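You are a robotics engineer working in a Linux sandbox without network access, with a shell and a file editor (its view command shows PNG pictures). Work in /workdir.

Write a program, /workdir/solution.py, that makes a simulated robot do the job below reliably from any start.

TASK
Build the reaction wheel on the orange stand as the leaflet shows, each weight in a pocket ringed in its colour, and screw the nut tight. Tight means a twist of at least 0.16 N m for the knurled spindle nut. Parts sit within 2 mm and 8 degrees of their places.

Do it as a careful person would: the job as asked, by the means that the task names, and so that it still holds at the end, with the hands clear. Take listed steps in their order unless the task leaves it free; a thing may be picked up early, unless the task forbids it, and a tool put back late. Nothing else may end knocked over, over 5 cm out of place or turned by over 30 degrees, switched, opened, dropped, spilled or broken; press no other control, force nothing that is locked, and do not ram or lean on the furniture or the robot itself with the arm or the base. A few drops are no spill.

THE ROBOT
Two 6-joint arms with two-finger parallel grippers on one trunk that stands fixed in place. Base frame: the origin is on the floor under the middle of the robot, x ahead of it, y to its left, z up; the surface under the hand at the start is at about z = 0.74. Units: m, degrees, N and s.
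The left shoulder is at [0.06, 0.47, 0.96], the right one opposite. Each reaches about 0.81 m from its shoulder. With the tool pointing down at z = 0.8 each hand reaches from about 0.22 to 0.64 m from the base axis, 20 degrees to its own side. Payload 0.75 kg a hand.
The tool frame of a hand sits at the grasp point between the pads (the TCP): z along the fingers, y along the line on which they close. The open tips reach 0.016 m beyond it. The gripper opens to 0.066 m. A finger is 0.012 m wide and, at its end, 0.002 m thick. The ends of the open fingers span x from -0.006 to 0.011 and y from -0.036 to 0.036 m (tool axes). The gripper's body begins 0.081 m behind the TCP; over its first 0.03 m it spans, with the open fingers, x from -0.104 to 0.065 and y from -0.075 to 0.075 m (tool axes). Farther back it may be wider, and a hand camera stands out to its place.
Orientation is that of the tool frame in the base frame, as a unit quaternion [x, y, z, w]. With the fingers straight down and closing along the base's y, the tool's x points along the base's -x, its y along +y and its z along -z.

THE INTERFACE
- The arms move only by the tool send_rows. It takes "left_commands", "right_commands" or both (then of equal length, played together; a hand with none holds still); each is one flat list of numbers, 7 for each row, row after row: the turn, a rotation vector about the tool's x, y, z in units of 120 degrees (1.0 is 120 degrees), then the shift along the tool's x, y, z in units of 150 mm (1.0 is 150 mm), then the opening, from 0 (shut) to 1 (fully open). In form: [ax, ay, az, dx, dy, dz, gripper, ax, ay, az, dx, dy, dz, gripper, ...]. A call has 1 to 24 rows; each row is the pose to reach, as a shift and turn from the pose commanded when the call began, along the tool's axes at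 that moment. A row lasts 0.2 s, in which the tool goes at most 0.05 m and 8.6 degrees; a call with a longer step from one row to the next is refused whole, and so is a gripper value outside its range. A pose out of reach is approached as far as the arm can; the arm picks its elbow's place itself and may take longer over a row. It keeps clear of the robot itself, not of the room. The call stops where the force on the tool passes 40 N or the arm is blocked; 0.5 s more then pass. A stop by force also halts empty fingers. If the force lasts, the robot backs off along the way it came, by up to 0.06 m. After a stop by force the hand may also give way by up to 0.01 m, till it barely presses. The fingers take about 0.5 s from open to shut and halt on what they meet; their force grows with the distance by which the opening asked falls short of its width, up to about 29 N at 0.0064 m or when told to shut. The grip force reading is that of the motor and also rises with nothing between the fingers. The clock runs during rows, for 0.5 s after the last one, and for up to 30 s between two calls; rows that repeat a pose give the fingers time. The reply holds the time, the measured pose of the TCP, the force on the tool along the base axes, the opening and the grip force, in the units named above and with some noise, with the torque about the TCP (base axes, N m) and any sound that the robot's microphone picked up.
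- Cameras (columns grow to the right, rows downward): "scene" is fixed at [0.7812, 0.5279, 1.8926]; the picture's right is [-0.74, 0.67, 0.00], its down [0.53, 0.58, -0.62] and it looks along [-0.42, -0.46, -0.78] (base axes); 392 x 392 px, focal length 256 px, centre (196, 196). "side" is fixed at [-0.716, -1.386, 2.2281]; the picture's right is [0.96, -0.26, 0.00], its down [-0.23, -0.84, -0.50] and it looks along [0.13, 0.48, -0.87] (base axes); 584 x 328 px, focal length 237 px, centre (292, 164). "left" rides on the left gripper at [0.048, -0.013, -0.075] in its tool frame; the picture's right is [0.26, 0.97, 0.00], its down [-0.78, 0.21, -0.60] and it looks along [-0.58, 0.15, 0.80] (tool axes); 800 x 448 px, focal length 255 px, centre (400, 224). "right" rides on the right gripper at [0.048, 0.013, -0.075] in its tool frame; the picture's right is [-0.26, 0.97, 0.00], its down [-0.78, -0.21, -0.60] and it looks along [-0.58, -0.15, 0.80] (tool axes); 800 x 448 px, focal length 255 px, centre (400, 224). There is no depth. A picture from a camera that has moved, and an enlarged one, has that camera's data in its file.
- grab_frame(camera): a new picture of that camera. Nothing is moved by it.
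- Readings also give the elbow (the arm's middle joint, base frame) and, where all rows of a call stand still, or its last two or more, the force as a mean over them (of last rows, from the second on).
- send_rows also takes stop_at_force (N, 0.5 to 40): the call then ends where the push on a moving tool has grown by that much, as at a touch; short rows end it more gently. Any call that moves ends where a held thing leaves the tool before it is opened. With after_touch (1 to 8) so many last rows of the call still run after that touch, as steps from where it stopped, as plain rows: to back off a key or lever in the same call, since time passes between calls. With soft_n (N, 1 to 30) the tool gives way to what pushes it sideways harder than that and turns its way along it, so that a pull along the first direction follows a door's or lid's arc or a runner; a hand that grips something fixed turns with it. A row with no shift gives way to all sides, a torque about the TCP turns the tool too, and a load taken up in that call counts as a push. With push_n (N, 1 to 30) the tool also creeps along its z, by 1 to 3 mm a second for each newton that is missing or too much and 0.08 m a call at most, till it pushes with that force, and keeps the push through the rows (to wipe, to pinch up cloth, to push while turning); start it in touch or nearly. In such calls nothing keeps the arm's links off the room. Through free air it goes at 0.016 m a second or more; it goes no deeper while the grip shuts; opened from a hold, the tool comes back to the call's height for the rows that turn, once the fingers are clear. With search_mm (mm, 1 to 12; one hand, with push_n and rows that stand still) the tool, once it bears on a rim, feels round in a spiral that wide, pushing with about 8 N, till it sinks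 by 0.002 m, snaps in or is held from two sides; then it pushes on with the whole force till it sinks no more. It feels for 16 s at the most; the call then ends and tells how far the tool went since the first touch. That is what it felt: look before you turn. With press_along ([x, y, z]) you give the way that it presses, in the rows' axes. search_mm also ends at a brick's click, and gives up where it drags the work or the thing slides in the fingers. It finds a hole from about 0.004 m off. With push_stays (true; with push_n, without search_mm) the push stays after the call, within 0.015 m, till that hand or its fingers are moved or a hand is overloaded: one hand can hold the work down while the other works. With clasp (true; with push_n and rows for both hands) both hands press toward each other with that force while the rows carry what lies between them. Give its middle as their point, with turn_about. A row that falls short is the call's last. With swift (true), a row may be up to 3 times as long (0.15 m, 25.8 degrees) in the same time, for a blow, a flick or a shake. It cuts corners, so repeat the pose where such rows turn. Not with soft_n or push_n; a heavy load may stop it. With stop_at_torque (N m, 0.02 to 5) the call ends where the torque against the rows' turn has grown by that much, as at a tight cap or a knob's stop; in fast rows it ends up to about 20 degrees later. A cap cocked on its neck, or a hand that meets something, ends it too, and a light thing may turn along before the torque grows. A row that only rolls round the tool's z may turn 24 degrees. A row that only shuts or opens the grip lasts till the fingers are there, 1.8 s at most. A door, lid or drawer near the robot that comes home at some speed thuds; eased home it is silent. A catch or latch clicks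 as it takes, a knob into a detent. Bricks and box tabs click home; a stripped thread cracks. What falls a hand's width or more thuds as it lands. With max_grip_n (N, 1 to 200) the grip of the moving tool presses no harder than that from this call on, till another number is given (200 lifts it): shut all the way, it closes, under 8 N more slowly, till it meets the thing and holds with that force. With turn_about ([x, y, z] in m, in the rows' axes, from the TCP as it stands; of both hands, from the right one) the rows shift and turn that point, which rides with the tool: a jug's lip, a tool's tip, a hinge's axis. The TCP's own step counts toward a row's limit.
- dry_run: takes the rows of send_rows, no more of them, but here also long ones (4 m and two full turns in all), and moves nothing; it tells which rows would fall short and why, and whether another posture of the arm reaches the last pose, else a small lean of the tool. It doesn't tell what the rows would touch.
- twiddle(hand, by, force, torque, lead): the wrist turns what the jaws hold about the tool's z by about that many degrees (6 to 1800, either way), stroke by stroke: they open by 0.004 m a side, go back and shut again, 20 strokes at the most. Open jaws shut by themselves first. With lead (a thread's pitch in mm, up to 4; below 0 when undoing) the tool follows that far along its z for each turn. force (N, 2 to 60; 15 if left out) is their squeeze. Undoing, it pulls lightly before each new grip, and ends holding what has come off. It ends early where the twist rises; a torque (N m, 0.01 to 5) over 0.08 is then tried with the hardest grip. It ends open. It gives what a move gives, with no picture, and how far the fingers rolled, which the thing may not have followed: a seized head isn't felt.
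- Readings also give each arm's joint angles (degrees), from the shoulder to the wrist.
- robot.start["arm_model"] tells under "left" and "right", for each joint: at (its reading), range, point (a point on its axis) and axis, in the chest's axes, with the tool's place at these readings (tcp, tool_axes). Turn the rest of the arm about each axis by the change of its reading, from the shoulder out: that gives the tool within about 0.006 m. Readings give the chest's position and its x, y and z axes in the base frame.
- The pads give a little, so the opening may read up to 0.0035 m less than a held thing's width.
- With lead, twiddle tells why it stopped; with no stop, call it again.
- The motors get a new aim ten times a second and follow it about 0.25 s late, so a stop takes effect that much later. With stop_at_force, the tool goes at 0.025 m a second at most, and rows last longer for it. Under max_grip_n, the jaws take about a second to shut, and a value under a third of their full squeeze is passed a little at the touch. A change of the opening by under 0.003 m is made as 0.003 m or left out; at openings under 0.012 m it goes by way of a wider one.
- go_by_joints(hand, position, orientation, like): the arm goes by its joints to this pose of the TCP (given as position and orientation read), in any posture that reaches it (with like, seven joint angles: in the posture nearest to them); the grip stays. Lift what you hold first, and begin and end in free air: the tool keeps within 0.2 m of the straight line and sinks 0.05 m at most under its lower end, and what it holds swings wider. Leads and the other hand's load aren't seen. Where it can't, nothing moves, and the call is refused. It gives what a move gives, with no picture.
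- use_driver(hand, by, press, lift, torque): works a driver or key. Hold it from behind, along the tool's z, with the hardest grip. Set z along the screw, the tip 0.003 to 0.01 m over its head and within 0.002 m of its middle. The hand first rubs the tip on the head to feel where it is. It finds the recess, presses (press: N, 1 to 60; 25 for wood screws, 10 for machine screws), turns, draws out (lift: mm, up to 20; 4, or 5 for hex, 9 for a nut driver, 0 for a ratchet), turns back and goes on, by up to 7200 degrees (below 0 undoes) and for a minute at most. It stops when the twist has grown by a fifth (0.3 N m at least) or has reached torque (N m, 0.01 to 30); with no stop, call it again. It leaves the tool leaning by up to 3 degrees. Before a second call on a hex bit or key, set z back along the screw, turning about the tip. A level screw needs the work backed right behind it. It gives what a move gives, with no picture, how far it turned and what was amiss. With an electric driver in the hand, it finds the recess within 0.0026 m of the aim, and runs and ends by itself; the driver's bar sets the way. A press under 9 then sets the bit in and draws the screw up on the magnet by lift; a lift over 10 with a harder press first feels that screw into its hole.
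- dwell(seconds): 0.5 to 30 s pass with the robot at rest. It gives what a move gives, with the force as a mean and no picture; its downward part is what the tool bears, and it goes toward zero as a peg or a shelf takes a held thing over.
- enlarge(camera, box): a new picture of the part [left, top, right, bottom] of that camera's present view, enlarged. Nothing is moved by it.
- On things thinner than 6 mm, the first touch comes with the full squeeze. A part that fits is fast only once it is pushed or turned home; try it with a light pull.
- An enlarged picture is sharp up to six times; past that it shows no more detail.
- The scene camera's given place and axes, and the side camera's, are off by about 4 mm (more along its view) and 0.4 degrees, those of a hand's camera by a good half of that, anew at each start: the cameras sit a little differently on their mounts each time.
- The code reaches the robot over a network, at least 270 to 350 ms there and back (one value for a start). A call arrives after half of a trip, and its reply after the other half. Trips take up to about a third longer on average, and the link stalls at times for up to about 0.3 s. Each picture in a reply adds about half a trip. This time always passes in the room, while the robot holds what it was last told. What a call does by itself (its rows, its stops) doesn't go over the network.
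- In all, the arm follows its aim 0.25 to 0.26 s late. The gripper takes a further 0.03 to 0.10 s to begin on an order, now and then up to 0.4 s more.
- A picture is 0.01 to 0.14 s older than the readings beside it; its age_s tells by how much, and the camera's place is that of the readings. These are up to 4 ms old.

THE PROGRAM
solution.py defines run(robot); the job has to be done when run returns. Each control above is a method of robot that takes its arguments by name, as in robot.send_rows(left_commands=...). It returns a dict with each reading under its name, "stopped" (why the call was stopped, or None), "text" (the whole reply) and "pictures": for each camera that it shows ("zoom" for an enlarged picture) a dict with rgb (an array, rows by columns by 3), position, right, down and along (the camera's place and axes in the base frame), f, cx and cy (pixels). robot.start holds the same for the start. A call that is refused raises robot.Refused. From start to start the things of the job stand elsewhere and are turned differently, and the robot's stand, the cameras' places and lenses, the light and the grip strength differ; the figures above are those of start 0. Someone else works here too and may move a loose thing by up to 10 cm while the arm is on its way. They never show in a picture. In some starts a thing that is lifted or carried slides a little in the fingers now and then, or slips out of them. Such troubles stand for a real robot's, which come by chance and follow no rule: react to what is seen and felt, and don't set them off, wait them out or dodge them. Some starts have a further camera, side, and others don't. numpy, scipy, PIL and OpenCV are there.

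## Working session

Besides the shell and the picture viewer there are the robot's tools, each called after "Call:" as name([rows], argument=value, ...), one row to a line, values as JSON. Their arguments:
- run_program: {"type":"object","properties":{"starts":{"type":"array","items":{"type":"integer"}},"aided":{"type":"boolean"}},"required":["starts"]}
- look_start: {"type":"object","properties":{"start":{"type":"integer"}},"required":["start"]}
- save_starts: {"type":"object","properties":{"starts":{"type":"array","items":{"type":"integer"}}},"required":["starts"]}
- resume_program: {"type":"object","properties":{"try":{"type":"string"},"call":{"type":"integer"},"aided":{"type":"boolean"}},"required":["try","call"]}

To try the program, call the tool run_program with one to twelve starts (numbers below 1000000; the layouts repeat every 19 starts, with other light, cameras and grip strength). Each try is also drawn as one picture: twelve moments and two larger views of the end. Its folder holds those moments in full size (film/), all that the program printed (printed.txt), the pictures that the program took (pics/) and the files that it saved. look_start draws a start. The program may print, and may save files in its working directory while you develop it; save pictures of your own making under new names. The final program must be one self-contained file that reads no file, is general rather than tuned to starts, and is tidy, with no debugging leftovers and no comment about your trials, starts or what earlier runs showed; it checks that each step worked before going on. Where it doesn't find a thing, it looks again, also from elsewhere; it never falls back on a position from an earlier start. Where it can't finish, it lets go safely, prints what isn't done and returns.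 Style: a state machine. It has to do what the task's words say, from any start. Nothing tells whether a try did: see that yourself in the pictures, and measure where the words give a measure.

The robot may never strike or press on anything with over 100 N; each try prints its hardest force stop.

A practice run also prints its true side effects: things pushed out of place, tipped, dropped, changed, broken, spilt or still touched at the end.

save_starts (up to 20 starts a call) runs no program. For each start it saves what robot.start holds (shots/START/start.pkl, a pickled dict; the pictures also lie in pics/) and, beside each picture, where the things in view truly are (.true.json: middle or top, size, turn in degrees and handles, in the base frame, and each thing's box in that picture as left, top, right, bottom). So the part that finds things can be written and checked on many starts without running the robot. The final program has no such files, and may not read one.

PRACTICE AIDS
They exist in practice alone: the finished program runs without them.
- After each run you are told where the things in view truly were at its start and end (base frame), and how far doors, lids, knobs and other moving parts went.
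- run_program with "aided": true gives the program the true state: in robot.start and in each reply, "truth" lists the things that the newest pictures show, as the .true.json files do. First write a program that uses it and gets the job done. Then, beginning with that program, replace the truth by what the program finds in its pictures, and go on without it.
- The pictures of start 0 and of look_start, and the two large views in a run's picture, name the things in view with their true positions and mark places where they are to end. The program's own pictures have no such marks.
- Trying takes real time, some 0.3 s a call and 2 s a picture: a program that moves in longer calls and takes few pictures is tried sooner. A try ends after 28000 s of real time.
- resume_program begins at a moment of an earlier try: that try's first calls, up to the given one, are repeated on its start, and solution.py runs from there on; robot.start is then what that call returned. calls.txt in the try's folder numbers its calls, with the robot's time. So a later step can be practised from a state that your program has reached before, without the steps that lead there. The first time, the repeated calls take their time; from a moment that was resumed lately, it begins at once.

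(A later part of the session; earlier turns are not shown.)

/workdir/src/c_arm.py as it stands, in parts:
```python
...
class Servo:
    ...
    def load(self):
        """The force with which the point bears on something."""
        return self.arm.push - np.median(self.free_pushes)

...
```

```bash
cd /workdir && python3 - <<'E'
import pickle,glob
for f in sorted(glob.glob('shots/*/start.pkl'))[:20:4]:
    s=pickle.load(open(f,'rb'))
    for side in ('left','right'):
        m=s['arm_model'][side]
        print(f,side,[j['range'] for j in (m['joints'] if 'joints' in m else m)])
E
grep -v "^  !! 7" runs/059_start109/log.txt | sed -n '/call 67[0-9]/,/call 75[0-9]/p' | cut -c1-190 | head -90; grep -h "  plan " runs/04[78]*/log.txt runs/05*/log.txt | sed 's/.*joints \[//; s/\].*//' | awk '{print int($2/4)*4}' | sort -n | uniq -c
```

```text
== CHECK call 677 t1005
  #118 wheel wheel q 0.90 seen 0.53 off [ 0.1 -0.2 -0.1] [-0.   0.1  1.5]
  #119 check steel weight q 0.85 seen 1.00 off [ 0.9 -0.4  1.5] [-0.3 -3.7 -0. ]
== CHOOSE call 680 t1007
  plan left red weight [607.9  94.1 740. ] cost 125.6 lean 50 joints [-21.2  74.5  32.3 -53.8  62.8  94.4] [548.9 245.1 740. ]
== APPROACH call 680 t1007
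== GRASP call 682 t1011
  !! 684 None ['left hand out of reach, approached as far as the arm can: row 3 (row 3: joint 2 at its end (1 is at the shoulder); short by 0.006 m and 0.0 degrees)']
  #120 grasp red weight q 0.98 seen 0.80 off [-2.8 -0.6  0.8] [-0.  0. -0.]
    686 m  -4.9  -1.7 z  45.7 ( 44.9) lvl  51.6 load  0.3 sink  3.5 g 0.3 sw 0.0 trim [-0.1  6.4] rot [-0.6  0.5 -0.7]
    687 m  -2.4  -1.4 z  45.7 ( 44.9) lvl  48.1 load  0.0 sink  3.5 g 0.3 sw 0.0 trim [-0.1  2.3] rot [-0.3 -0.3 -0.3]
    688 m  -0.6  -0.9 z  45.6 ( 44.8) lvl  44.6 load  0.5 sink  3.5 g 0.3 sw 0.0 trim [0.  0.3] rot [-0.2 -0.5  0.1]
    689 m  -2.9   0.3 z  36.2 ( 35.4) lvl  41.1 load -0.7 sink  3.5 g 0.3 sw 0.0 trim [ 0.2 -0.1] rot [-0.  -0.1  0.3]
  !! 690 None ['left hand out of reach, approached as far as the arm can: row 1 (row 1: joint 2 at its end (1 is at the shoulder); short by 0.005 m and 1.0 degrees)']
    690 m  -3.0   0.2 z  35.9 ( 35.1) lvl  37.6 load -0.7 sink  3.5 g 0.3 sw 0.0 trim [-0.2 -2.8] rot [-0.  -0.1  0.3]
    691 m   0.7   1.0 z  36.4 ( 35.6) lvl  34.1 load -0.9 sink  3.5 g 0.3 sw 0.0 trim [-0.6 -5.6] rot [ 0.2 -1.   0.8]
    692 m  -3.1  -0.0 z  30.9 ( 30.1) lvl  30.6 load -0.4 sink  3.5 g 0.3 sw 0.0 trim [-0.9 -5.1] rot [ 0.  -0.5  0.4]
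  !! 693 None ['left hand out of reach, approached as far as the arm can: row 1 (row 1: joint 2 at its end (1 is at the shoulder); short by 0.006 m and 1.0 degrees)']
    693 m  -3.9  -0.1 z  29.6 ( 28.8) lvl  27.1 load -0.9 sink  3.5 g 0.3 sw 0.0 trim [-1.2 -8. ] rot [-0.  -0.3  0.5]
  !! 694 None ['left hand out of reach, approached as far as the arm can: row 1 (row 1: joint 2 at its end (1 is at the shoulder); short by 0.006 m and 0.0 degrees)']
    694 m  -3.5  -0.9 z  30.0 ( 29.2) lvl  23.6 load  0.9 sink  3.5 g 0.3 sw 0.0 trim [ -1.7 -11.6] rot [-0.1 -0.4  0.6]
  !! 695 None ['left hand out of reach, approached as far as the arm can: row 1 (row 1: joint 2 at its end (1 is at the shoulder); short by 0.009 m and 0.0 degrees)']
    695 m  -3.5  -0.4 z  24.8 ( 24.0) lvl  20.1 load -1.0 sink  3.5 g 0.3 sw 0.0 trim [ -1.9 -13. ] rot [ 0.  -0.7  0.9]
  !! 696 None ['left hand out of reach, approached as far as the arm can: row 1 (row 1: joint 2 at its end (1 is at the shoulder); short by 0.01 m and 0.0 degrees)']
    696 m  -3.2  -1.3 z  24.6 ( 23.8) lvl  16.6 load -0.5 sink  3.5 g 0.3 sw 0.0 trim [ -2.2 -13. ] rot [ 0.  -0.7  0.9]
  !! 697 None ['left hand out of reach, approached as far as the arm can: row 1 (row 1: joint 2 at its end (1 is at the shoulder); short by 0.011 m and 0.0 degrees)']
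    697 m  -2.7  -1.0 z  24.7 ( 23.9) lvl  13.1 load  0.8 sink  3.5 g 0.3 sw 0.0 trim [ -2.2 -13. ] rot [ 0.1 -1.1  0.8]
  !! 698 None ['left hand out of reach, approached as far as the arm can: row 1 (row 1: joint 2 at its end (1 is at the shoulder); short by 0.015 m and 0.0 degrees)']
    698 m  -2.7  -1.1 z  24.8 ( 24.0) lvl   9.6 load  0.9 sink  3.5 g 0.3 sw 0.0 trim [ -2.2 -13. ] rot [ 0.  -1.1  1. ]
  !! 699 None ['left hand out of reach, approached as far as the arm can: row 1 (row 1: joint 2 at its end (1 is at the shoulder); short by 0.019 m and 0.0 degrees)']
    699 m  -1.5  -1.1 z  24.7 ( 23.9) lvl   6.1 load  1.1 sink  3.5 g 0.3 sw 0.0 trim [ -2.2 -13. ] rot [ 0.1 -1.4  0.8]
    700 m  -3.1  -2.5 z  17.7 ( 16.9) lvl   2.6 load -1.1 sink  3.5 g 0.3 sw 0.0 trim [ -2.1 -13. ] rot [ 0.4 -1.1  1.4]
    701 m  -4.3  -2.3 z  15.0 ( 14.2) lvl  -0.9 load -0.7 sink  3.5 g 0.3 sw 0.0 trim [ -1.8 -13. ] rot [ 0.5 -1.   1.2]
    702 m  -4.6  -2.3 z  14.6 ( 13.8) lvl  -0.9 load  1.3 sink  0.0 g 0.3 sw 0.0 trim [ -1.8 -13. ] rot [ 0.5 -1.   1.2]
    703 m  -4.5  -2.3 z  14.6 ( 13.8) lvl  -0.9 load  1.0 sink  0.0 g 0.3 sw 0.0 trim [ -1.8 -13. ] rot [ 0.5 -1.1  1.1]
    704 m  -4.2  -3.3 z  12.6 ( 11.8) lvl  -0.9 load -0.4 sink  0.0 g 0.3 sw 0.0 trim [ -1.8 -13. ] rot [ 0.1 -1.4  1.3]
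    705 m  -4.1  -3.4 z  12.5 ( 11.7) lvl  -0.9 load -0.3 sink  0.0 g 0.3 sw 0.0 trim [ -1.4 -13. ] rot [-0.  -1.5  1.4]
    706 m  -3.9  -2.1 z  11.9 ( 11.1) lvl  -0.9 load -0.1 sink  0.0 g 0.3 sw 0.0 trim [ -1. -13.] rot [ 0.  -1.5  1.3]
    707 m  -4.0  -2.0 z  11.8 ( 11.0) lvl  -0.9 load -0.7 sink  0.0 g 0.3 sw 0.0 trim [ -1. -13.] rot [ 0.  -1.5  1.3]
    708 m  -4.7  -1.4 z   8.4 (  7.6) lvl  -0.9 load -1.1 sink  0.0 g 0.3 sw 0.0 trim [ -1. -13.] rot [ 0.2 -1.4  1.7]
    709 m  -4.8  -1.3 z   8.2 (  7.4) lvl  -0.9 load -1.0 sink  0.0 g 0.3 sw 0.0 trim [ -1.4 -13. ] rot [ 0.3 -1.4  1.8]
    710 m  -4.9  -1.3 z   8.0 (  7.2) lvl  -0.9 load -0.5 sink  0.0 g 0.3 sw 0.0 trim [ -1.7 -13. ] rot [ 0.2 -1.3  1.7]
    711 m  -5.0  -1.2 z   7.9 (  7.1) lvl  -0.9 load -0.4 sink  0.0 g 0.3 sw 0.0 trim [ -2.1 -13. ] rot [ 0.2 -1.3  1.7]
    712 m  -4.8  -1.2 z   7.8 (  7.0) lvl  -0.9 load -1.3 sink  0.0 g 0.3 sw 0.0 trim [ -2.5 -13. ] rot [ 0.2 -1.3  1.7]
    713 m  -4.7  -1.2 z   7.8 (  7.0) lvl  -0.9 load -0.7 sink  0.0 g 0.3 sw 0.0 trim [ -2.9 -13. ] rot [ 0.3 -1.4  1.8]
    714 m  -4.5  -0.9 z   6.0 (  5.2) lvl  -0.9 load -0.5 sink  0.0 g 0.3 sw 0.0 trim [ -3.3 -13. ] rot [ 0.4 -1.6  1.6]
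    715 m  -4.7  -1.1 z   6.2 (  5.4) lvl  -0.9 load  0.9 sink  0.0 g 0.3 sw 0.0 trim [ -3.7 -13. ] rot [ 0.4 -1.6  1.6]
    716 m  -4.6  -1.1 z   6.4 (  5.6) lvl  -0.9 load  0.3 sink  0.0 g 0.3 sw 0.0 trim [ -4.1 -13. ] rot [ 0.4 -1.6  1.6]
    717 m  -4.6  -1.9 z   6.4 (  5.6) lvl  -0.9 load  0.4 sink  0.0 g 0.3 sw 0.0 trim [ -4.5 -13. ] rot [ 0.4 -1.6  1.6]
    718 m  -4.6  -1.9 z   6.5 (  5.7) lvl  -0.9 load  0.7 sink  0.0 g 0.3 sw 0.0 trim [ -4.6 -13. ] rot [ 0.4 -1.6  1.5]
    719 m  -4.7  -2.9 z   6.6 (  5.8) lvl  -0.9 load  0.1 sink  0.0 g 0.3 sw 0.0 trim [ -4.8 -13. ] rot [ 0.4 -1.5  1.6]
    720 m  -4.7  -3.1 z   7.7 (  6.9) lvl  -0.9 load  0.7 sink  0.0 g 0.3 sw 0.0 trim [ -4.7 -13. ] rot [ 0.3 -1.6  1.6]
    721 m  -4.5  -3.0 z   7.9 (  7.1) lvl  -0.9 load  0.1 sink  0.0 g 0.3 sw 0.0 trim [ -4.5 -13. ] rot [ 0.4 -1.6  1.6]
    722 m  -4.5  -3.1 z   8.1 (  7.3) lvl  -0.9 load  0.2 sink  0.0 g 0.3 sw 0.0 trim [ -4.3 -13. ] rot [ 0.4 -1.6  1.6]
    723 m  -4.4  -3.1 z   8.2 (  7.4) lvl  -0.9 load  0.5 sink  0.0 g 0.3 sw 0.0 trim [ -4.1 -13. ] rot [ 0.4 -1.7  1.5]
    724 m  -4.0  -3.2 z   8.4 (  7.6) lvl  -0.9 load  1.1 sink  0.0 g 0.3 sw 0.0 trim [ -3.8 -13. ] rot [ 0.3 -1.8  1.6]
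    725 m  -4.0  -3.3 z   8.5 (  7.7) lvl  -4.4 load  0.1 sink  3.5 g 0.3 sw 0.0 trim [ -3.5 -13. ] rot [ 0.3 -1.8  1.6]
    726 m  -4.6  -3.1 z   6.6 (  5.8) lvl  -4.4 load  0.0 sink  0.0 g 0.3 sw 0.0 trim [ -3.1 -13. ] rot [ 0.4 -1.8  1.3]
    727 m  -4.6  -3.1 z   6.5 (  5.7) lvl  -4.4 load  0.0 sink  0.0 g 0.3 sw 0.0 trim [ -2.9 -13. ] rot [ 0.4 -1.8  1.3]
    728 m  -4.6  -3.1 z   6.4 (  5.6) lvl  -4.4 load -0.2 sink  0.0 g 0.3 sw 0.0 trim [ -2.7 -13. ] rot [ 0.4 -1.8  1.3]
    729 m  -4.6  -3.0 z   6.4 (  5.6) lvl  -4.4 load -0.6 sink  0.0 g 0.3 sw 0.0 trim [ -2.5 -13. ] rot [ 0.4 -1.8  1.2]
  #121 held red weight q 0.90 seen 0.92 foot [22.3  0.2 23.8] change [ 0.7  0.2 -0.2] [-0.4 -0.5  0.5] gap 0.0126 33.1
== SET_DOWN call 732 t1064
  #122 held red weight q 0.97 seen 0.92 foot [22.4  0.2 23.5] change [ 0.1 -0.  -0.3] [-0.  -0.2  0.1] gap 0.0126 33.4
    739 m  -1.2  -1.9 z  -0.1 (  4.9) lvl   0.4 load  0.3 sink  0.0 g 0.3 sw 0.0 trim [ -1.2 -10.8] rot [0.2 0.1 1.1]
    740 m   0.4  -2.0 z  -0.4 (  4.6) lvl  -3.1 load  8.3 sink  3.4 g 0.3 sw 0.0 trim [ -0.6 -11.4] rot [-0.5 -0.2  1.3]
== CHOOSE call 742 t1079
  plan left red weight [550.9 242.8 740. ] cost 0.1 lean 15 joints [-25.2  41.1  87.   -0.2  32.9   1. ] None
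== APPROACH call 742 t1079
== GRASP call 745 t1085
  #123 grasp red weight q 0.95 seen 1.00 off [-0.8  0.2  1. ] [-0.  0. -0.]
    749 m  -0.3   0.1 z  12.2 ( 11.2) lvl  12.7 load -1.8 sink  0.0 g 0.3 sw 0.0 trim [ 0.  -4.2] rot [-0.5 -1.1  0.2]
    750 m  -3.1   0.3 z   7.9 (  6.9) lvl   9.2 load -0.9 sink  3.5 g 0.3 sw 0.0 trim [ 0.  -4.2] rot [-0.3 -0.6  0.4]
    751 m  -1.0   0.0 z   8.1 (  7.1) lvl   9.2 load -1.2 sink  0.0 g 0.3 sw 0.0 trim [ 0.  -6.7] rot [-0.2 -1.1  0.4]
    752 m   0.3  -0.7 z   5.9 (  4.9) lvl   5.7 load -0.1 sink  3.5 g 0.3 sw 0.0 trim [ 0.  -7.4] rot [-0.3 -1.3  0.4]
    753 m  -0.7  -0.9 z   1.5 (  0.5) lvl   2.3 load  0.0 sink  3.4 g 0.3 sw 0.0 trim [ 0.2 -7.4] rot [-0.3 -0.7  0.4]
  #124 held red weight q 0.93 seen 0.79 foot [ 7.5 -0.2 28.3] change [ 0.4 -0.2  0.2] [ 0.5  0.1 -0.1] gap 0.0126 32.9
== MOUNT call 756 t1098
      3 20
     10 24
     33 28
     82 32
     59 36
     91 40
    265 44
     51 48
    107 52
    121 56
    121 60
     51 64
     13 68
      2 72Traceback (most recent call last):
  File "<stdin>", line 6, in <module>
TypeError: string indices must be integers, not 'str'
```

```bash
cd /workdir; ls; python3 -c "
import pickle,glob,pprint
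f=sorted(glob.glob('shots/*/start.pkl'))[0]
s=pickle.load(open(f,'rb'))
pprint.pprint(s['arm_model'])
"; cat src/c_arm.py
```

```text
an11.py
ba.py
ba2.py
ba3.py
build.py
dv.py
ed.py
ef.py
em.py
em2.py
ep.py
fell.py
fit0.py
fv.py
g1.py
g2.py
g3.py
kin.py
lg.py
lib0.py
lib1.py
lm.py
ls_.py
ly1.py
ly2.py
ly3.py
mk.sh
mont.py
mv.py
p1.py
p2.py
p3.py
p4.py
p5.py
p6.py
p7.py
p8.py
p9.py
pics
pj.py
pk.py
plot.py
runs
shots
sm.py
solution.py
src
src_024
src_032
src_033
src_044
src_045
src_047
src_051
st.py
start0
t1.py
t2.py
t3.py
tmp
tt.py
tt10.py
tt11.py
tt12.py
tt13.py
tt14.py
tt15.py
tt16.py
tt17.py
tt18.py
tt19.py
tt2.py
tt20.py
tt21.py
tt22.py
tt23.py
tt24.py
tt25.py
tt26.py
tt27.py
tt3.py
tt4.py
tt5.py
tt6.py
tt7.py
tt8.py
tt9.py
wide.py
{'left': {'at': [40.27, 5.97, 0.0, 80.39, -0.02, 94.45, 40.05],
          'axis': [[0.0, 0.0, -1.0],
                   [0.6464, 0.763, 0.0],
                   [0.0, 0.0, 0.0],
                   [0.6464, 0.763, 0.0],
                   [-0.7615, 0.6451, -0.0634],
                   [0.6464, 0.763, 0.0004],
                   [0.0106, -0.0096, 0.9999]],
          'point': [[0.06, 0.47, -0.048],
                    [0.06, 0.47, 0.0],
                    [0.06, 0.47, 0.0],
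                    [0.129, 0.4115, 0.2922],
                    [0.2813, 0.2825, 0.3048],
                    [0.3575, 0.218, 0.3112],
                    [0.3563, 0.219, 0.2064]],
          'range': [[-175.0, 175.0],
                    [-104.0, 70.0],
                    [0.0, 0.0],
                    [2.0, 178.0],
                    [-175.0, 175.0],
                    [-105.0, 126.0],
                    [-175.0, 175.0]],
          'slides': [False, False, False, False, False, False, False],
          'tcp': [0.3554, 0.2199, 0.1115],
          'tool_axes': [[-0.9999, 0.0031, 0.0098],
                        [0.0032, 1.0, 0.0095],
                        [-0.0098, 0.0096, -0.9999]]},
 'right': {'at': [52.56, 19.03, 0.0, 72.18, 0.03, 89.73, 52.33],
           'axis': [[0.0, 0.0, 1.0],
                    [-0.794, 0.6079, 0.0],
                    [0.0, 0.0, 0.0],
                    [-0.794, 0.6079, 0.0],
                    [0.6078, 0.7938, -0.0211],
                    [-0.794, 0.6079, 0.0006],
                    [-0.0104, -0.0127, -0.9999]],
           'point': [[0.06, -0.47, -0.0481],
                     [0.06, -0.47, 0.0],
                     [0.06, -0.47, 0.0],
                     [0.1537, -0.3476, 0.2642],
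                     [0.2752, -0.1889, 0.26],
                     [0.336, -0.1095, 0.2579],
                     [0.3349, -0.1108, 0.1531]],
           'range': [[-175.0, 175.0],
                     [-104.0, 70.0],
                     [0.0, 0.0],
                     [2.0, 178.0],
                     [-175.0, 175.0],
                     [-105.0, 126.0],
                     [-175.0, 175.0]],
           'slides': [False, False, False, False, False, False, False],
           'tcp': [0.334, -0.112, 0.0582],
           'tool_axes': [[-0.9999, -0.0032, 0.0096],
                         [-0.0033, 0.9999, -0.0126],
                         [-0.0096, -0.0127, -0.9999]]}}


# ---------------------------------------------------------------- one arm with its camera

OPEN = 0.066
FEEL = 4.0
PITCH = np.eye(6)[1]
# The soft joints come to rest short of their command: by LAG when sinking, the shoulder by CLIMB more when rising.
LAG, CLIMB = np.array([0, 0.2, 0.2, -0.1, -0.3, 0.1]) * DEG, -1.7 * DEG
# The joints that steer in fine motion, and how far a command must lead them before they move.
STEER, FRICTION, TRIM = [0, 4], np.array([0.1, 0.2]) * DEG, np.array([0.6, 1.3]) * DEG
BRAKE, LAST_BIT = 0.5 * DEG, 7 * MM
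LIMITS = np.array([[-150, -60, 0, -165, 14, -165], [150, 98, 165, 165, 118, 165]]) * DEG
# How far the true arm may be from the read one: in its joints, at its foot and at its hand.
DOUBT = np.r_[0.02, 0.015, 0.015, 0.04, 0.03, 0.05, leeway(0.5, 0.1, 3, 5), leeway(0.3, 0.3, 1, 1)]


class Slipped(Exception):
    """The part has left the fingers."""


class Blocked(Exception):
    """The arm could not follow its rows."""


def camera_of(picture):
    axes = np.array([picture['right'], picture['down'], picture['along']]).T
    return pose(picture['position'], Rotation.from_matrix(axes).as_matrix())


def endwise(held):
    """Whether a part lies in the hand with its axis from finger to finger."""
    return abs(held[1, 2]) > 0.5


def span(kind, held):
    """How far a held part keeps the fingers apart."""
    return kind.face if endwise(held) else kind.width


class Arm:
    """Keeps track of the joint angles commanded, and of how the true arm differs from its readings."""

    def __init__(self, robot, side):
        self.robot, self.side, self.reading = robot, side, robot.start
        picture = robot.start['pictures'][side]
        self.given_mount = self.mount = inv(self.read_pose) @ camera_of(picture)
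        self.balance = white_balance(picture)
        self.errors, self.sightings = np.zeros(len(DOUBT)), []
        self.lag, self.command = LAG.copy(), self.joints + LAG
        self.opening, self.holding, self.held = OPEN, None, np.eye(4)

    def read(self, name):
        return np.array(self.reading[f'{self.side}_{name}'])

    @property
    def read_pose(self):
        return pose(self.read('position'), Rotation.from_quat(self.read('orientation')).as_matrix())

    @property
    def joints(self):
        return inverse(shifted(self.read_pose, -SHOULDER[self.side]))

    @property
    def pose(self):
        return self.pose_at(self.joints)

    @property
    def push(self):
        """Upward force on the tool, with the joints' friction in it."""
        return self.read('ft_force')[2]

    def pose_at(self, joints, errors=None):
        """The true pose of the tool at these readings."""
        errors = self.errors if errors is None else errors
        return shifted(step(errors[6:12]) @ forward(joints + errors[:6])[0] @ step(errors[12:]), SHOULDER[self.side])

    def joints_for(self, T):
        own = inv(step(self.errors[6:12])) @ shifted(T, -SHOULDER[self.side]) @ inv(step(self.errors[12:]))
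        return inverse(own) - self.errors[:6]

    def ease(self, T):
        """How far the elbow stays from being stretched at pose T; negative if the arm cannot go there."""
        joints = self.joints_for(T)
        return joints[2] - 28 * DEG if np.all((LIMITS[0] < joints) & (joints < LIMITS[1])) else -1.0

    def within_reach(self, T):
        """Pose T, drawn toward the shoulder if the elbow would be stretched there."""
        inward = turn(Z * bearing(self.side, T[:3, 3])) @ -X
        poses = (shifted(T, distance * inward) for distance in np.arange(0, 0.1, 2 * MM))
        return next((each for each in poses if self.joints_for(each)[2] > 24 * DEG), T)

    def play(self, path, opening=None, **options):
        """Runs through a list of joint commands."""
        self.opening = self.opening if opening is None else opening
        for begin in range(0, len(path), 20):
            origin, rows = forward(self.command)[0], []
            for joints in path[begin:begin + 20]:
                move = step_between(origin, forward(joints)[0])
                rows += [*move[:3] / (120 * DEG), *move[3:] / 0.15, min(self.opening / OPEN, 1.0)]
            self.reading = self.robot.send_rows(**{f'{self.side}_commands': [float(v) for v in rows]}, **options)
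            fell_short = self.reading['stopped'] or 'out of reach' in self.reading['text']
            self.command = self.joints + self.lag if fell_short else joints
            if self.holding and not self.grips(self.holding):
                raise Slipped
            if self.reading['stopped']:
                raise Blocked(self.reading['stopped'])

    def grips(self, kind):
        return self.read('finger_gap') > span(kind, self.held) - 4 * MM

    def set_fingers(self, opening, **options):
        if opening:
            self.holding = None
        self.play([self.command] * 4, opening, **options)

    def move(self, T, pace=0.03, opening=None):
        """Goes straight to a pose, `pace` metres a row."""
        start, goal = self.command - self.lag, self.joints_for(self.within_reach(T))
        climb = PITCH * CLIMB * (goal[1] < self.joints[1] - 0.5 * DEG)
        for count in itertools.count(max(1, math.ceil(norm(T[:3, 3] - self.pose_at(start)[:3, 3]) / pace))):
            path = [q + self.lag + climb * min(1, (k + 1) / 3) for k, q in enumerate(route(start, goal, count))]
            path.append(goal + self.lag + climb)
            poses = [forward(q)[0] for q in [self.command] + path]
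            steps = np.array([step_between(*pair) for pair in zip(poses, poses[1:])])
            if norm(steps[:, :3]).max() < 7.5 * DEG and norm(steps[:, 3:]).max() < 0.047:
                return self.play(path, opening)

    def rise(self):
        """Lifts the hand to where it can turn freely, which is higher if it leans far."""
        T = raised(self.pose, 0.22 if leans_far(self.pose) else 0.15)
        if T[2, 3] > self.pose[2, 3] + 0.01:
            self.move(T, 0.02)

    def look(self, point=None, size=0.0):
        """A picture from the hand, enlarged round a point so that it shows `size` metres from top to bottom."""
        if point is None:
            picture = self.robot.grab_frame(camera=self.side)['pictures'][self.side]
        else:
            whole = View(self.robot.start['pictures'][self.side], self.pose @ self.mount)
            frame = np.array(whole.free.shape[::-1])
            box = frame * np.clip(size * whole.scale(point) / frame[1], 1 / 6, 1)
            corner = np.clip(whole.project(point) - box / 2, 0, frame - box)
            edges = [int(round(v)) for v in (*corner, *(corner + box))]
            picture = self.robot.enlarge(camera=self.side, box=edges)['pictures']['zoom']
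        axes = (camera_of(picture) @ inv(self.given_mount))[:3, :3]
        joints = inverse(pose(self.read('position') - SHOULDER[self.side], axes))
        tool = self.pose_at(joints)
        view = View(picture, tool @ self.mount, self.balance)
        view.joints, view.tool = joints, tool
        view.hide_fingers(tool, self.read('finger_gap') + 3.4 * MM * bool(self.holding))
        return view

    def find_mount(self):
        """Places the camera on the hand by where it sees the tips of the open fingers."""
        view = self.look(apply(self.pose, 0.008 * Z), 0.055)
        view.free[2:-2, 2:-2] = 1
        rough = best_match(view, fingertip_edges, shifts(view.tool, 7.5 * MM, 1.5 * MM, (X, Y, Z)), 1.5 * MM)
        tips = fit(view, fingertip_edges, rough, leeway(0, 0, 5, 5), 1.5 * MM)
        if tips.quality > 0.7:
            self.mount = inv(tips.pose) @ view.camera
        return tips.quality > 0.7

    def calibrate(self, view, sighting, stand, stand_known):
        """Adds a sighting of the stand and solves for the arm's errors; returns the stand's pose."""
        spread = np.linalg.inv(sighting.information + np.eye(6)) + np.diag(leeway(0.08, 0.08, 0.25, 0.25) ** 2)
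        trust = np.linalg.cholesky(np.linalg.inv(spread)).T
        self.sightings.append((view.joints, inv(view.tool) @ sighting.pose, trust))
        doubt = np.r_[DOUBT, 0.1, 0.02, 0.02]
        if stand_known:
            doubt[9:11], doubt[18:] = 0.02, 1e-6

        def misses(x):
            moved = stand @ step(np.r_[0, 0, x[18:], 0])
            return np.concatenate([weight @ step_between(self.pose_at(joints, x[:18]) @ seen, moved)
                                   for joints, seen, weight in self.sightings] + [x / doubt])

        x = least_squares(misses, np.r_[self.errors, 0, 0, 0], loss='soft_l1', f_scale=2, x_scale=doubt, max_nfev=20).x
        self.errors = x[:18]
        return stand @ step(np.r_[0, 0, x[18:], 0])


class Servo:
    """Fine motion of one point of the tool: the shoulder lowers it, the base and the wrist steer it sideways.

    It begins by sinking onto pose T in free air, to learn the shoulder's lag there.
    """

    def __init__(self, arm, T, point):
        arm.move(T, 0.006)
        arm.lag[1] = (arm.command - arm.joints)[1]
        self.arm, self.axes, self.point = arm, T[:3, :3], point
        self.level, self.free_pushes, self.trim = self.place[2], [arm.push], np.zeros(2)

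    @property
    def place(self):
        return apply(self.arm.pose, self.point)

    @property
    def load(self):
        """The force with which the point bears on something."""
        return self.arm.push - np.median(self.free_pushes)

    @property
    def sways(self):
        """How each joint moves the point."""
        T, axes, places = forward(self.arm.joints)
        return np.cross(axes, apply(T, self.point) - places)

    def miss(self, target):
        """The sideways error that would be left after the shoulder alone had made the last bit of the way down."""
        drop, arc = np.clip(self.place[2] - target[2], 0, LAST_BIT), self.sways[1]
        return (target - self.place + drop * arc / arc[2])[:2]

    def joints_at(self, target, height):
        return self.arm.joints_for(pose(np.r_[target[:2], height] - self.axes @ self.point, self.axes))

    def nudge(self, target, sink, gain=0.3, sweep=0.0, wiggle=0.0):
        """One small step toward a target, with the shoulder commanded lower by `sink`, or held if that is None.

        The steering joints are trimmed by `gain` and helped over their friction. The wrist then swings the
        point through a spiral of radius `sweep`, and rolls to and fro by `wiggle`.
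        """
        self.level -= sink or 0.0
        height = np.clip(self.place[2], self.level - LAST_BIT, self.level + LAST_BIT)
        command = self.joints_at(target, np.clip(target[2], height - LAST_BIT, height))
        command[1] = self.joints_at(target, self.level)[1] - BRAKE * (sink is None)
        sways = self.sways[:, :2]
        wanted = np.linalg.solve(sways[STEER].T, self.miss(target))
        wanted *= np.abs(wanted) * norm(sways[STEER]) > 0.35 * MM
        self.trim = np.clip(self.trim + gain * wanted, -TRIM, TRIM)
        command[STEER] += self.trim + FRICTION * np.sign(wanted)
        path = [command + self.arm.lag]
        if sweep or wiggle:
            for phase in np.arange(1, 17) / 16 * math.pi:
                aside = sweep * math.sin(phase) * np.array([math.cos(5 * phase), math.sin(5 * phase)])
                wrist = np.r_[np.linalg.solve(sways[3:5].T, aside), wiggle * math.sin(2 * phase)]
                path.append(path[0] + np.r_[0, 0, 0, wrist])
        self.arm.play(path)
        dev.step(self, target, sink, gain, sweep)  #dev

    def lower(self, target, tolerance):
        """Lowers the point onto a target, or till something bears it; it waits wherever it is out of line."""
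        waits = 0
        for _ in range(40):
            above = self.place[2] - target[2]
            if above < 0.8 * MM or self.load > 3.5:
                break
            if norm(self.miss(target)) > tolerance * (1 + (waits / 12) ** 2) + 0.3 * max(0.0, above - LAST_BIT):
                waits += 1
                self.nudge(target, None)
            else:
                self.nudge(target, np.clip(0.7 * above, 1.5 * MM, 3.5 * MM))
                if self.load < 2.5:
                    self.free_pushes.append(self.arm.push)

    def centre(self, target, tolerance):
        """Steers the point back in line with a target, if it has strayed."""
        for _ in range(4):
            if norm((target - self.place)[:2]) > tolerance and self.load < 2.5:
                self.nudge(target, None)

    def press(self, target, **options):
        """One step down, or up, toward bearing lightly on whatever is below."""
        self.nudge(target, np.clip(0.7 * MM * (FEEL - self.load), -2 * MM, 3 * MM), 0.3 * (self.load < 2), **options)
```

```bash
cd /workdir; cat src/a_core.py; cat src/e_plan.py
```

```text
"""Builds the reaction wheel on the orange stand: spacer, wheel, eight weights, clamp disc and nut.

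Both arms first calibrate themselves on the stand and survey the table with their hand cameras. The left hand
then mounts one part after another and looks whether each one sits; the right hand brings it the parts that it
cannot reach. The class Job, at the end of this file, is the state machine.
"""
import copy
import enum
import functools
import itertools
import math
import operator
from collections import Counter, namedtuple

import cv2
import numpy as np
from scipy.optimize import least_squares
from scipy.spatial.transform import Rotation

MM = 0.001
DEG = math.pi / 180
TABLE = 0.74
X, Y, Z = np.eye(3)
first = operator.itemgetter(0)


# ---------------------------------------------------------------- poses

def turn(vector):
    """Rotation matrix of a rotation vector."""
    return cv2.Rodrigues(np.asarray(vector, float))[0]


def turn_of(matrix):
    """Rotation vector of a rotation matrix."""
    return Rotation.from_matrix(matrix).as_rotvec()


def pose(position=(0, 0, 0), rotation=np.eye(3)):
    T = np.eye(4)
    T[:3, :3] = rotation
    T[:3, 3] = position
    return T


def inv(T):
    return pose(-T[:3, 3] @ T[:3, :3], T[:3, :3].T)


def step(twist):
    """Pose of a small motion given as (rotation vector, shift)."""
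    return pose(twist[3:], turn(twist[:3]))


def step_between(A, B):
    """The motion from pose A to pose B, in the axes of A."""
    D = inv(A) @ B
    return np.r_[turn_of(D[:3, :3]), D[:3, 3]]


def apply(T, points):
    return points @ T[:3, :3].T + T[:3, 3]


def shifted(T, shift):
    return pose(T[:3, 3] + shift, T[:3, :3])


def raised(T, height):
    """Pose T, lifted to at least this height over the table."""
    return shifted(T, max(0.0, TABLE + height - T[2, 3]) * Z)


def swing(start, end):
    """The shortest rotation from one direction to another."""
    return Rotation.align_vectors([end], [start])[0].as_matrix()


def upright(T):
    """Pose T, turned the shortest way until its z points up."""
    return pose(T[:3, 3], swing(T[:3, 2], Z) @ T[:3, :3])


def levelled(T):
    """Pose T, turned the shortest way until its z points up or down."""
    return pose(T[:3, 3], swing(T[:3, 2], np.sign(T[2, 2]) * Z) @ T[:3, :3])


def tilt_of(T):
    return math.acos(np.clip(T[2, 2], -1, 1))


def norm(v):
    return np.linalg.norm(v, axis=-1)


def wrap(angle, period=2 * math.pi):
    return (angle + period / 2) % period - period / 2


# ---------------------------------------------------------------- arm geometry

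SHOULDER = {'left': np.array([0.06, 0.47, 0.96]), 'right': np.array([0.06, -0.47, 0.96])}
UPPER_ARM, ELBOW_OFFSET, FOREARM, HAND = 0.3, 0.05955, 0.3, 0.1998
LINKS = np.array([[0, 0, 0], [0, 0, 0], [ELBOW_OFFSET, 0, UPPER_ARM], [0, 0, FOREARM], [0, 0, 0], [0, 0, HAND]])
AXES = np.array([Z, Y, Y, Z, Y, Z])
FINGERS_DOWN = np.diag([-1.0, 1.0, -1.0])


def leans_far(T):
    return T[2, 2] > -math.cos(48 * DEG)


def forward(q):
    """Tool pose relative to the shoulder, with the joints' axes and places."""
    R, p, axes, places = np.eye(3), np.zeros(3), [], []
    for link, axis, angle in zip(LINKS, AXES, q):
        p = p + R @ link
        axes.append(R @ axis)
        places.append(p)
        R = R @ turn(axis * angle)
    return pose(p, R), np.array(axes), np.array(places)


def inverse(T):
    """Joint angles (elbow up, wrist bent down) for a tool pose relative to the shoulder."""
    wrist = T[:3, 3] - HAND * T[:3, 2]
    upper, lean = math.hypot(ELBOW_OFFSET, UPPER_ARM), math.atan2(ELBOW_OFFSET, UPPER_ARM)
    bend = math.acos(np.clip((wrist @ wrist - upper ** 2 - FOREARM ** 2) / (2 * upper * FOREARM), -1, 1))
    base = math.atan2(wrist[1], wrist[0])
    shoulder = (math.atan2(norm(wrist[:2]), wrist[2]) - lean
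                - math.atan2(FOREARM * math.sin(bend), upper + FOREARM * math.cos(bend)))
    M = (turn(Z * base) @ turn(Y * (shoulder + bend + lean))).T @ T[:3, :3]
    return np.array([base, shoulder, bend + lean, math.atan2(M[1, 2], M[0, 2]),
                     math.acos(np.clip(M[2, 2], -1, 1)), math.atan2(M[2, 1], -M[2, 0])])


def route(start, goal, count):
    """Joint angles that take the tool along a straight line, turning as the joints would."""
    origin, end = forward(start)[0][:3, 3], forward(goal)[0][:3, 3]
    return [inverse(pose(origin + share * (end - origin), forward(start + share * (goal - start))[0][:3, :3]))
            for share in np.arange(1, count + 1) / count]


def bearing(side, point):
    d = np.asarray(point)[:2] - SHOULDER[side][:2]
    return math.atan2(d[1], d[0])


def aimed(side, point, lean=0.0, roll=0.0):
    """Tool axes at a point: fingers down, leaning away from the shoulder, then turned about the vertical."""
    return turn(Z * (bearing(side, point) + roll)) @ turn(-Y * lean) @ FINGERS_DOWN


# ---------------------------------------------------------------- planning grasps

PAD = np.array([0.0033, 0, 0.0115])
# Where the edge of a rim lies on the pad of the open finger that goes under it.
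RIM = np.array([0, -0.032, 0.004])
SPARE = 0.013
ROLLS = np.array([0, 20, -20, 40, -40, 60, -60, 80, -80]) * DEG
ALL_ROUND = np.arange(-180, 180, 30) * DEG
Plan = namedtuple('Plan', 'cost arm part held spot')


def hold(kind, lean, centred=False):
    """The pose of a part in a hand that leans by this much. A centred part is on the tool's own axis."""
    pad = PAD * [not centred, 1, 1]
    above_tips = (0.016 - pad[2]) * math.cos(lean) + (0.008 - pad[0]) * math.sin(lean)
    return pose(pad) @ inv(pose((kind.tips + above_tips) * Z, turn(-Y * lean) @ FINGERS_DOWN))


def lean_of(held):
    return math.atan2(-held[0, 2], -held[2, 2])


def squared(held):
    """The pose of a round part in the hand with its y along the fingers' closing."""
    return pose(held[:3, 3], (turn(-Y * lean_of(held)) @ FINGERS_DOWN).T)


def foot_out(kind, held):
    """The pose of a part in the hand. If its ends are alike, the one away from the hand is taken for its foot."""
    return Part(kind, held).flipped if kind.reversible and held[2, 2] > 0 else held


def by_rim(kind, held):
    return kind in FLAT and endwise(held)


def pinched(kind, held):
    """The pose in the hand of a wheel or disc, once the fingers have shut on its rim."""
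    side = np.sign(held[1, 2])
    return pose((RIM[2] + kind.radius) * Z - side * kind.face / 2 * Y, turn(-X * side * 90 * DEG))


def backward(part, T):
    """The way from a part's rim, within its plane, out to where a finger is clear of it."""
    out = apply(inv(part.pose), T[:3, 3]) * [1, 1, 0]
    return 0.02 * part.pose[:3, :3] @ out / norm(out)


def must_lie(held):
    """Whether a part is held so that the hand cannot stand it on the table."""
    return endwise(held) or held[2, 2] > -0.25


def opening_for(part, held):
    """How far the fingers open for a part. A weight that has toppled often leaves them little room."""
    if by_rim(part.kind, held):
        return OPEN
    return span(part.kind, held) + (8 * MM if part.toppled and is_weight(part.kind) else SPARE)


def ground(kind, held, tilt):
    """The pose in the hand of the spot under a part that touches the table with its axis tilted by an angle."""
    axis = FINGERS_DOWN @ held[:3, 2]
    heading = np.r_[axis[:2], 0] / (norm(axis[:2]) + 1e-9)
    axes = swing(axis, math.cos(tilt) * Z + math.sin(tilt) * heading) @ FINGERS_DOWN
    part = Part(kind, pose(TABLE * Z, axes) @ held)
    return inv(pose(-np.r_[part.middle[:2], part.lowest], axes))


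def footings(kind, held):
    """Sets of ways to put a held part down, as (turn about the vertical, pose of the spot in the hand, cost)."""
    if must_lie(held):
        tilts = (30, 40) if by_rim(kind, held) else (90,) if held[2, 2] < 0.85 else (180,)
        return [[(roll, ground(kind, held, tilt * DEG), -10) for roll in ALL_ROUND for tilt in tilts]]
    # A small part that is held across the fingers may be put down aslant, and rights itself.
    tilts = range(0, 21 if is_weight(kind) else 1 if kind in FLAT else 41, 10)
    plain = [(roll, squared(held), 0) for roll in ROLLS[:5]]
    awkward = [(roll, ground(kind, held, tilt * DEG), 0.3 * tilt - 7) for roll in ALL_ROUND for tilt in tilts]
    usual = kind in FLAT or -10 * DEG < lean_of(held) < (30 if is_weight(kind) else 57) * DEG
    return [plain, awkward] if usual else [awkward]


def facing(arm, place, roll=0.0):
    """An upright pose at a place, turned by `roll` from pointing away from the shoulder."""
    return pose(place, turn(Z * (bearing(arm.side, place) + roll)))


def handles(arm, part):
    """The pose of a round part, spun or flipped in each way in which the fingers may close along its y."""
    slant = part.pose[:3, :3] @ upright(part.pose)[:3, :3].T
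    if not part.toppled:
        return [pose(part.place, slant @ facing(arm, part.place, roll)[:3, :3]) for roll in ROLLS]
    level = Part(part.kind, pose(part.place, slant @ turn(Z * math.atan2(part.pose[1, 2], part.pose[0, 2]))))
    return spun([level.pose] + [level.flipped] * part.kind.reversible, (0, 180))


def above(T, part, level):
    """Tool pose T, lifted till the fingers that are open round a part stay above some level."""
    tips = apply(T, np.vstack(fingers(part.kind.width + SPARE)))
    return shifted(T, max(0.0, level - tips[:, 2].min()) * Z)


def strain(arm, T):
    """What it costs the arm to work at pose T and to come to it from above; infinite if it cannot."""
    ease, rolls = min(arm.ease(T), arm.ease(raised(T, 0.15))), np.abs(arm.joints_for(T)[3::2]) / DEG
    if ease < 0 or rolls[0] > (100 if leans_far(T) else 65):
        return math.inf
    return max(0.0, 12 - ease / DEG) + 0.05 * rolls.sum()


class Planner:
    """Chooses which hand takes a part and how, and where a part that is out of the left hand's way is put down."""

    def __init__(self, bench, left, right):
        self.bench, self.left, self.right = bench, left, right

    def cost(self, arm, T, part, opening, finished=False):
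        """The cost of having the open hand round a part at tool pose T."""
        cost = strain(arm, T)
        if cost == math.inf:
            return cost
        points, needs = hand_points(opening)
        room = min((self.bench.room(apply(T, points), part, finished) - needs).min(),
                   apply(T, BODY)[:, 2].min() - TABLE - 8 * MM)
        return math.inf if room < 0 else cost + 2 * max(0.0, 6 - room / MM)

    def option(self, arm, T, part, finished):
        """A grasp at tool pose T, or a little higher in a tight place, as (cost, pose of the part in the hand)."""
        opening = opening_for(part, inv(T) @ part.pose)
        tools = [shifted(T, rise * MM * Z) for rise in ((0, 1.5, 3, 4.5) if part.stray else (0,))]
        costs = [self.cost(arm, T, part, opening, finished) + 4 * k for k, T in enumerate(tools)]
        return min(costs), inv(tools[np.argmin(costs)]) @ part.pose

    def pinches(self, arm, part):
        """Grasps that only get a small toppled part out of a corner: from above, by its sides or a weight's ends."""
        heading = math.atan2(part.pose[1, 2], part.pose[0, 2])
        yaws, asides = ((0, 90, 180, 270), (-2, -1, 0, 1, 2)) if is_weight(part.kind) else ((0, 180), (0,))
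        for yaw, lean, aside in itertools.product(yaws, range(-40, 41, 10), asides):
            axes = turn(Z * (heading + yaw * DEG)) @ turn(-Y * lean * DEG) @ FINGERS_DOWN
            along = 1.5 * MM * axes[:, 0] if yaw % 180 else 3 * MM * part.pose[:3, 2]
            T = pose(part.middle + aside * along - axes @ PAD, axes)
            cost, held = self.option(arm, above(T, part, TABLE + 2 * MM), part, False)
            if cost < math.inf:
                yield cost + 2 * abs(aside), held

    def rims(self, arm, part):
        """Grasps for a toppled wheel or disc: one finger goes under its rim and lifts that to the other."""
        edge = pose([part.kind.radius, 0, part.kind.face], np.array([Y, -Z, -X]).T)
        downward = part.pose if part.pose[2, 2] < 0 else part.reversed
        for handle, pitch, roll in itertools.product(spun([downward], range(0, 360, 15)), (20, 30, 40), (0, 180)):
            T = handle @ edge @ pose(rotation=turn(X * pitch * DEG)) @ pose(-RIM, turn(Z * roll * DEG))
            tools = [T, shifted(T, backward(part, T))]
            if min(apply(each, np.vstack(fingers(OPEN)))[:, 2].min() for each in tools) > TABLE - 1 * MM:
                cost = max(self.cost(arm, each, part, OPEN) for each in tools)
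                if cost < math.inf:
                    yield cost + 0.4 * pitch, inv(T) @ part.pose

    def grasps(self, arm, part, leans, direct=False, finished=False):
        """The best grasp at each lean, as (cost, pose of the part in the hand)."""
        level = TABLE + part.lowest + 2 * MM
        for lean in leans:
            held = hold(part.kind, lean * DEG, centred=direct and part.kind is NUT)
            options = [self.option(arm, above(handle @ inv(held), part, level), part, finished)
                       for handle in handles(arm, Part(part.kind, part.flipped) if part.face_down else part)]
            if direct and part.kind is WHEEL:
                options = [(cost + self.mounting(WHEEL, held, self.bench.on_spindle(SEAT['wheel']))[0], held)
                           for cost, held in options]
            cost, held = min(options, key=first)
            if cost < math.inf:
                yield cost + 0.3 * abs(lean - (15 if is_weight(part.kind) else 0)), held

    def mounting(self, kind, held, place):
        """The best tool pose for setting a held part upright at a place on the stand, with its cost."""
        if kind is WHEEL:
            tools = [pose(place, self.bench.stand[:3, :3] @ turn(Z * yaw * DEG)) @ inv(held) for yaw in (90, -90)]
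        else:
            tools = [facing(self.left, place, roll) @ inv(squared(held)) for roll in ROLLS[:5]]
        return min(((strain(self.left, T), T) for T in tools), key=first)

    def direct(self, part, finished=False):
        """A plan to take a part with the left hand straight to the stand, or None."""
        if part.toppled:
            return None
        leans = (0,) if part.kind is NUT else (10, 15, 20, 25) if is_weight(part.kind) else (0, 5, 10, 15)
        grasps = self.grasps(self.left, part, leans, direct=True, finished=finished)
        return min((Plan(cost, self.left, part, held, None) for cost, held in grasps), key=first, default=None)

    def relay(self, part, finished=False):
        """A plan to bring a part to where the left hand can take it, or None."""
        def leaning(leans):
            return functools.partial(self.grasps, leans=leans, finished=finished)

        if not part.toppled:
            ways = [leaning(range(0, 56, 5))]
        elif part.kind in FLAT:
            ways = [self.rims] if part.face_down else [leaning(range(-40, 56, 5)), self.rims]
        elif part.face_down:
            # The nut is turned over in two goes. The first lays it on its side, once it is where that can be done.
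            ways = [leaning((-40, -35, 40, 45, 50, 55)), leaning((0, 10, 20, 30))]
        else:
            ways = [leaning(range(-70, 71, 5)), self.pinches]
        for way in ways:
            grasps = [(cost, arm, held) for arm in (self.right, self.left) for cost, held in way(arm, part)]
            for cost, arm, held in sorted(grasps, key=first)[:8]:
                carried = pinched(part.kind, held) if by_rim(part.kind, held) else foot_out(part.kind, held)
                spot = self.spot(arm, part, carried)
                if spot is not None:
                    return Plan(100 + cost, arm, part, held, spot)
        return None

    def spot(self, arm, part, held):
        """A tool pose for putting a held part down on bare mat where the left hand can take it, or None."""
        kind, places = part.kind, GRID[::12, ::12].reshape(-1, 3)
        room = self.bench.free_round(places) - kind.radius
        reach = norm((places - SHOULDER['left'])[:, :2])
        costs = norm(places - part.place) + 6 * np.maximum(0, 0.04 - room) + 4 * np.maximum(0, reach - 0.56)
        lying = must_lie(held) and not by_rim(kind, held)
        usable = (room > (0.04 if lying else 0.018)) & (reach < 0.64) & (reach > 0.3)
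        opening = opening_for(Part(kind, np.eye(4)), held)
        for ways, place in itertools.product(footings(kind, held), places[usable][np.argsort(costs[usable])]):
            tools = [(facing(arm, place, roll) @ inv(footing), extra) for roll, footing, extra in ways]
            cost, T = min(((self.cost(arm, T, part, opening) + extra, T) for T, extra in tools), key=first)
            if cost < 15 and self.serves(Part(kind, T @ held if lying else pose(place, upright(T @ held)[:3, :3]))):
                return T
        return None

    def serves(self, part):
        """Whether a part that is put down like this can be taken from there to its next place."""
        if part.toppled:
            return any(cost < 35 for cost, _ in self.grasps(self.left, part, (-60, -50, 50, 60)))
        return self.direct(part, finished=True) is not None
```

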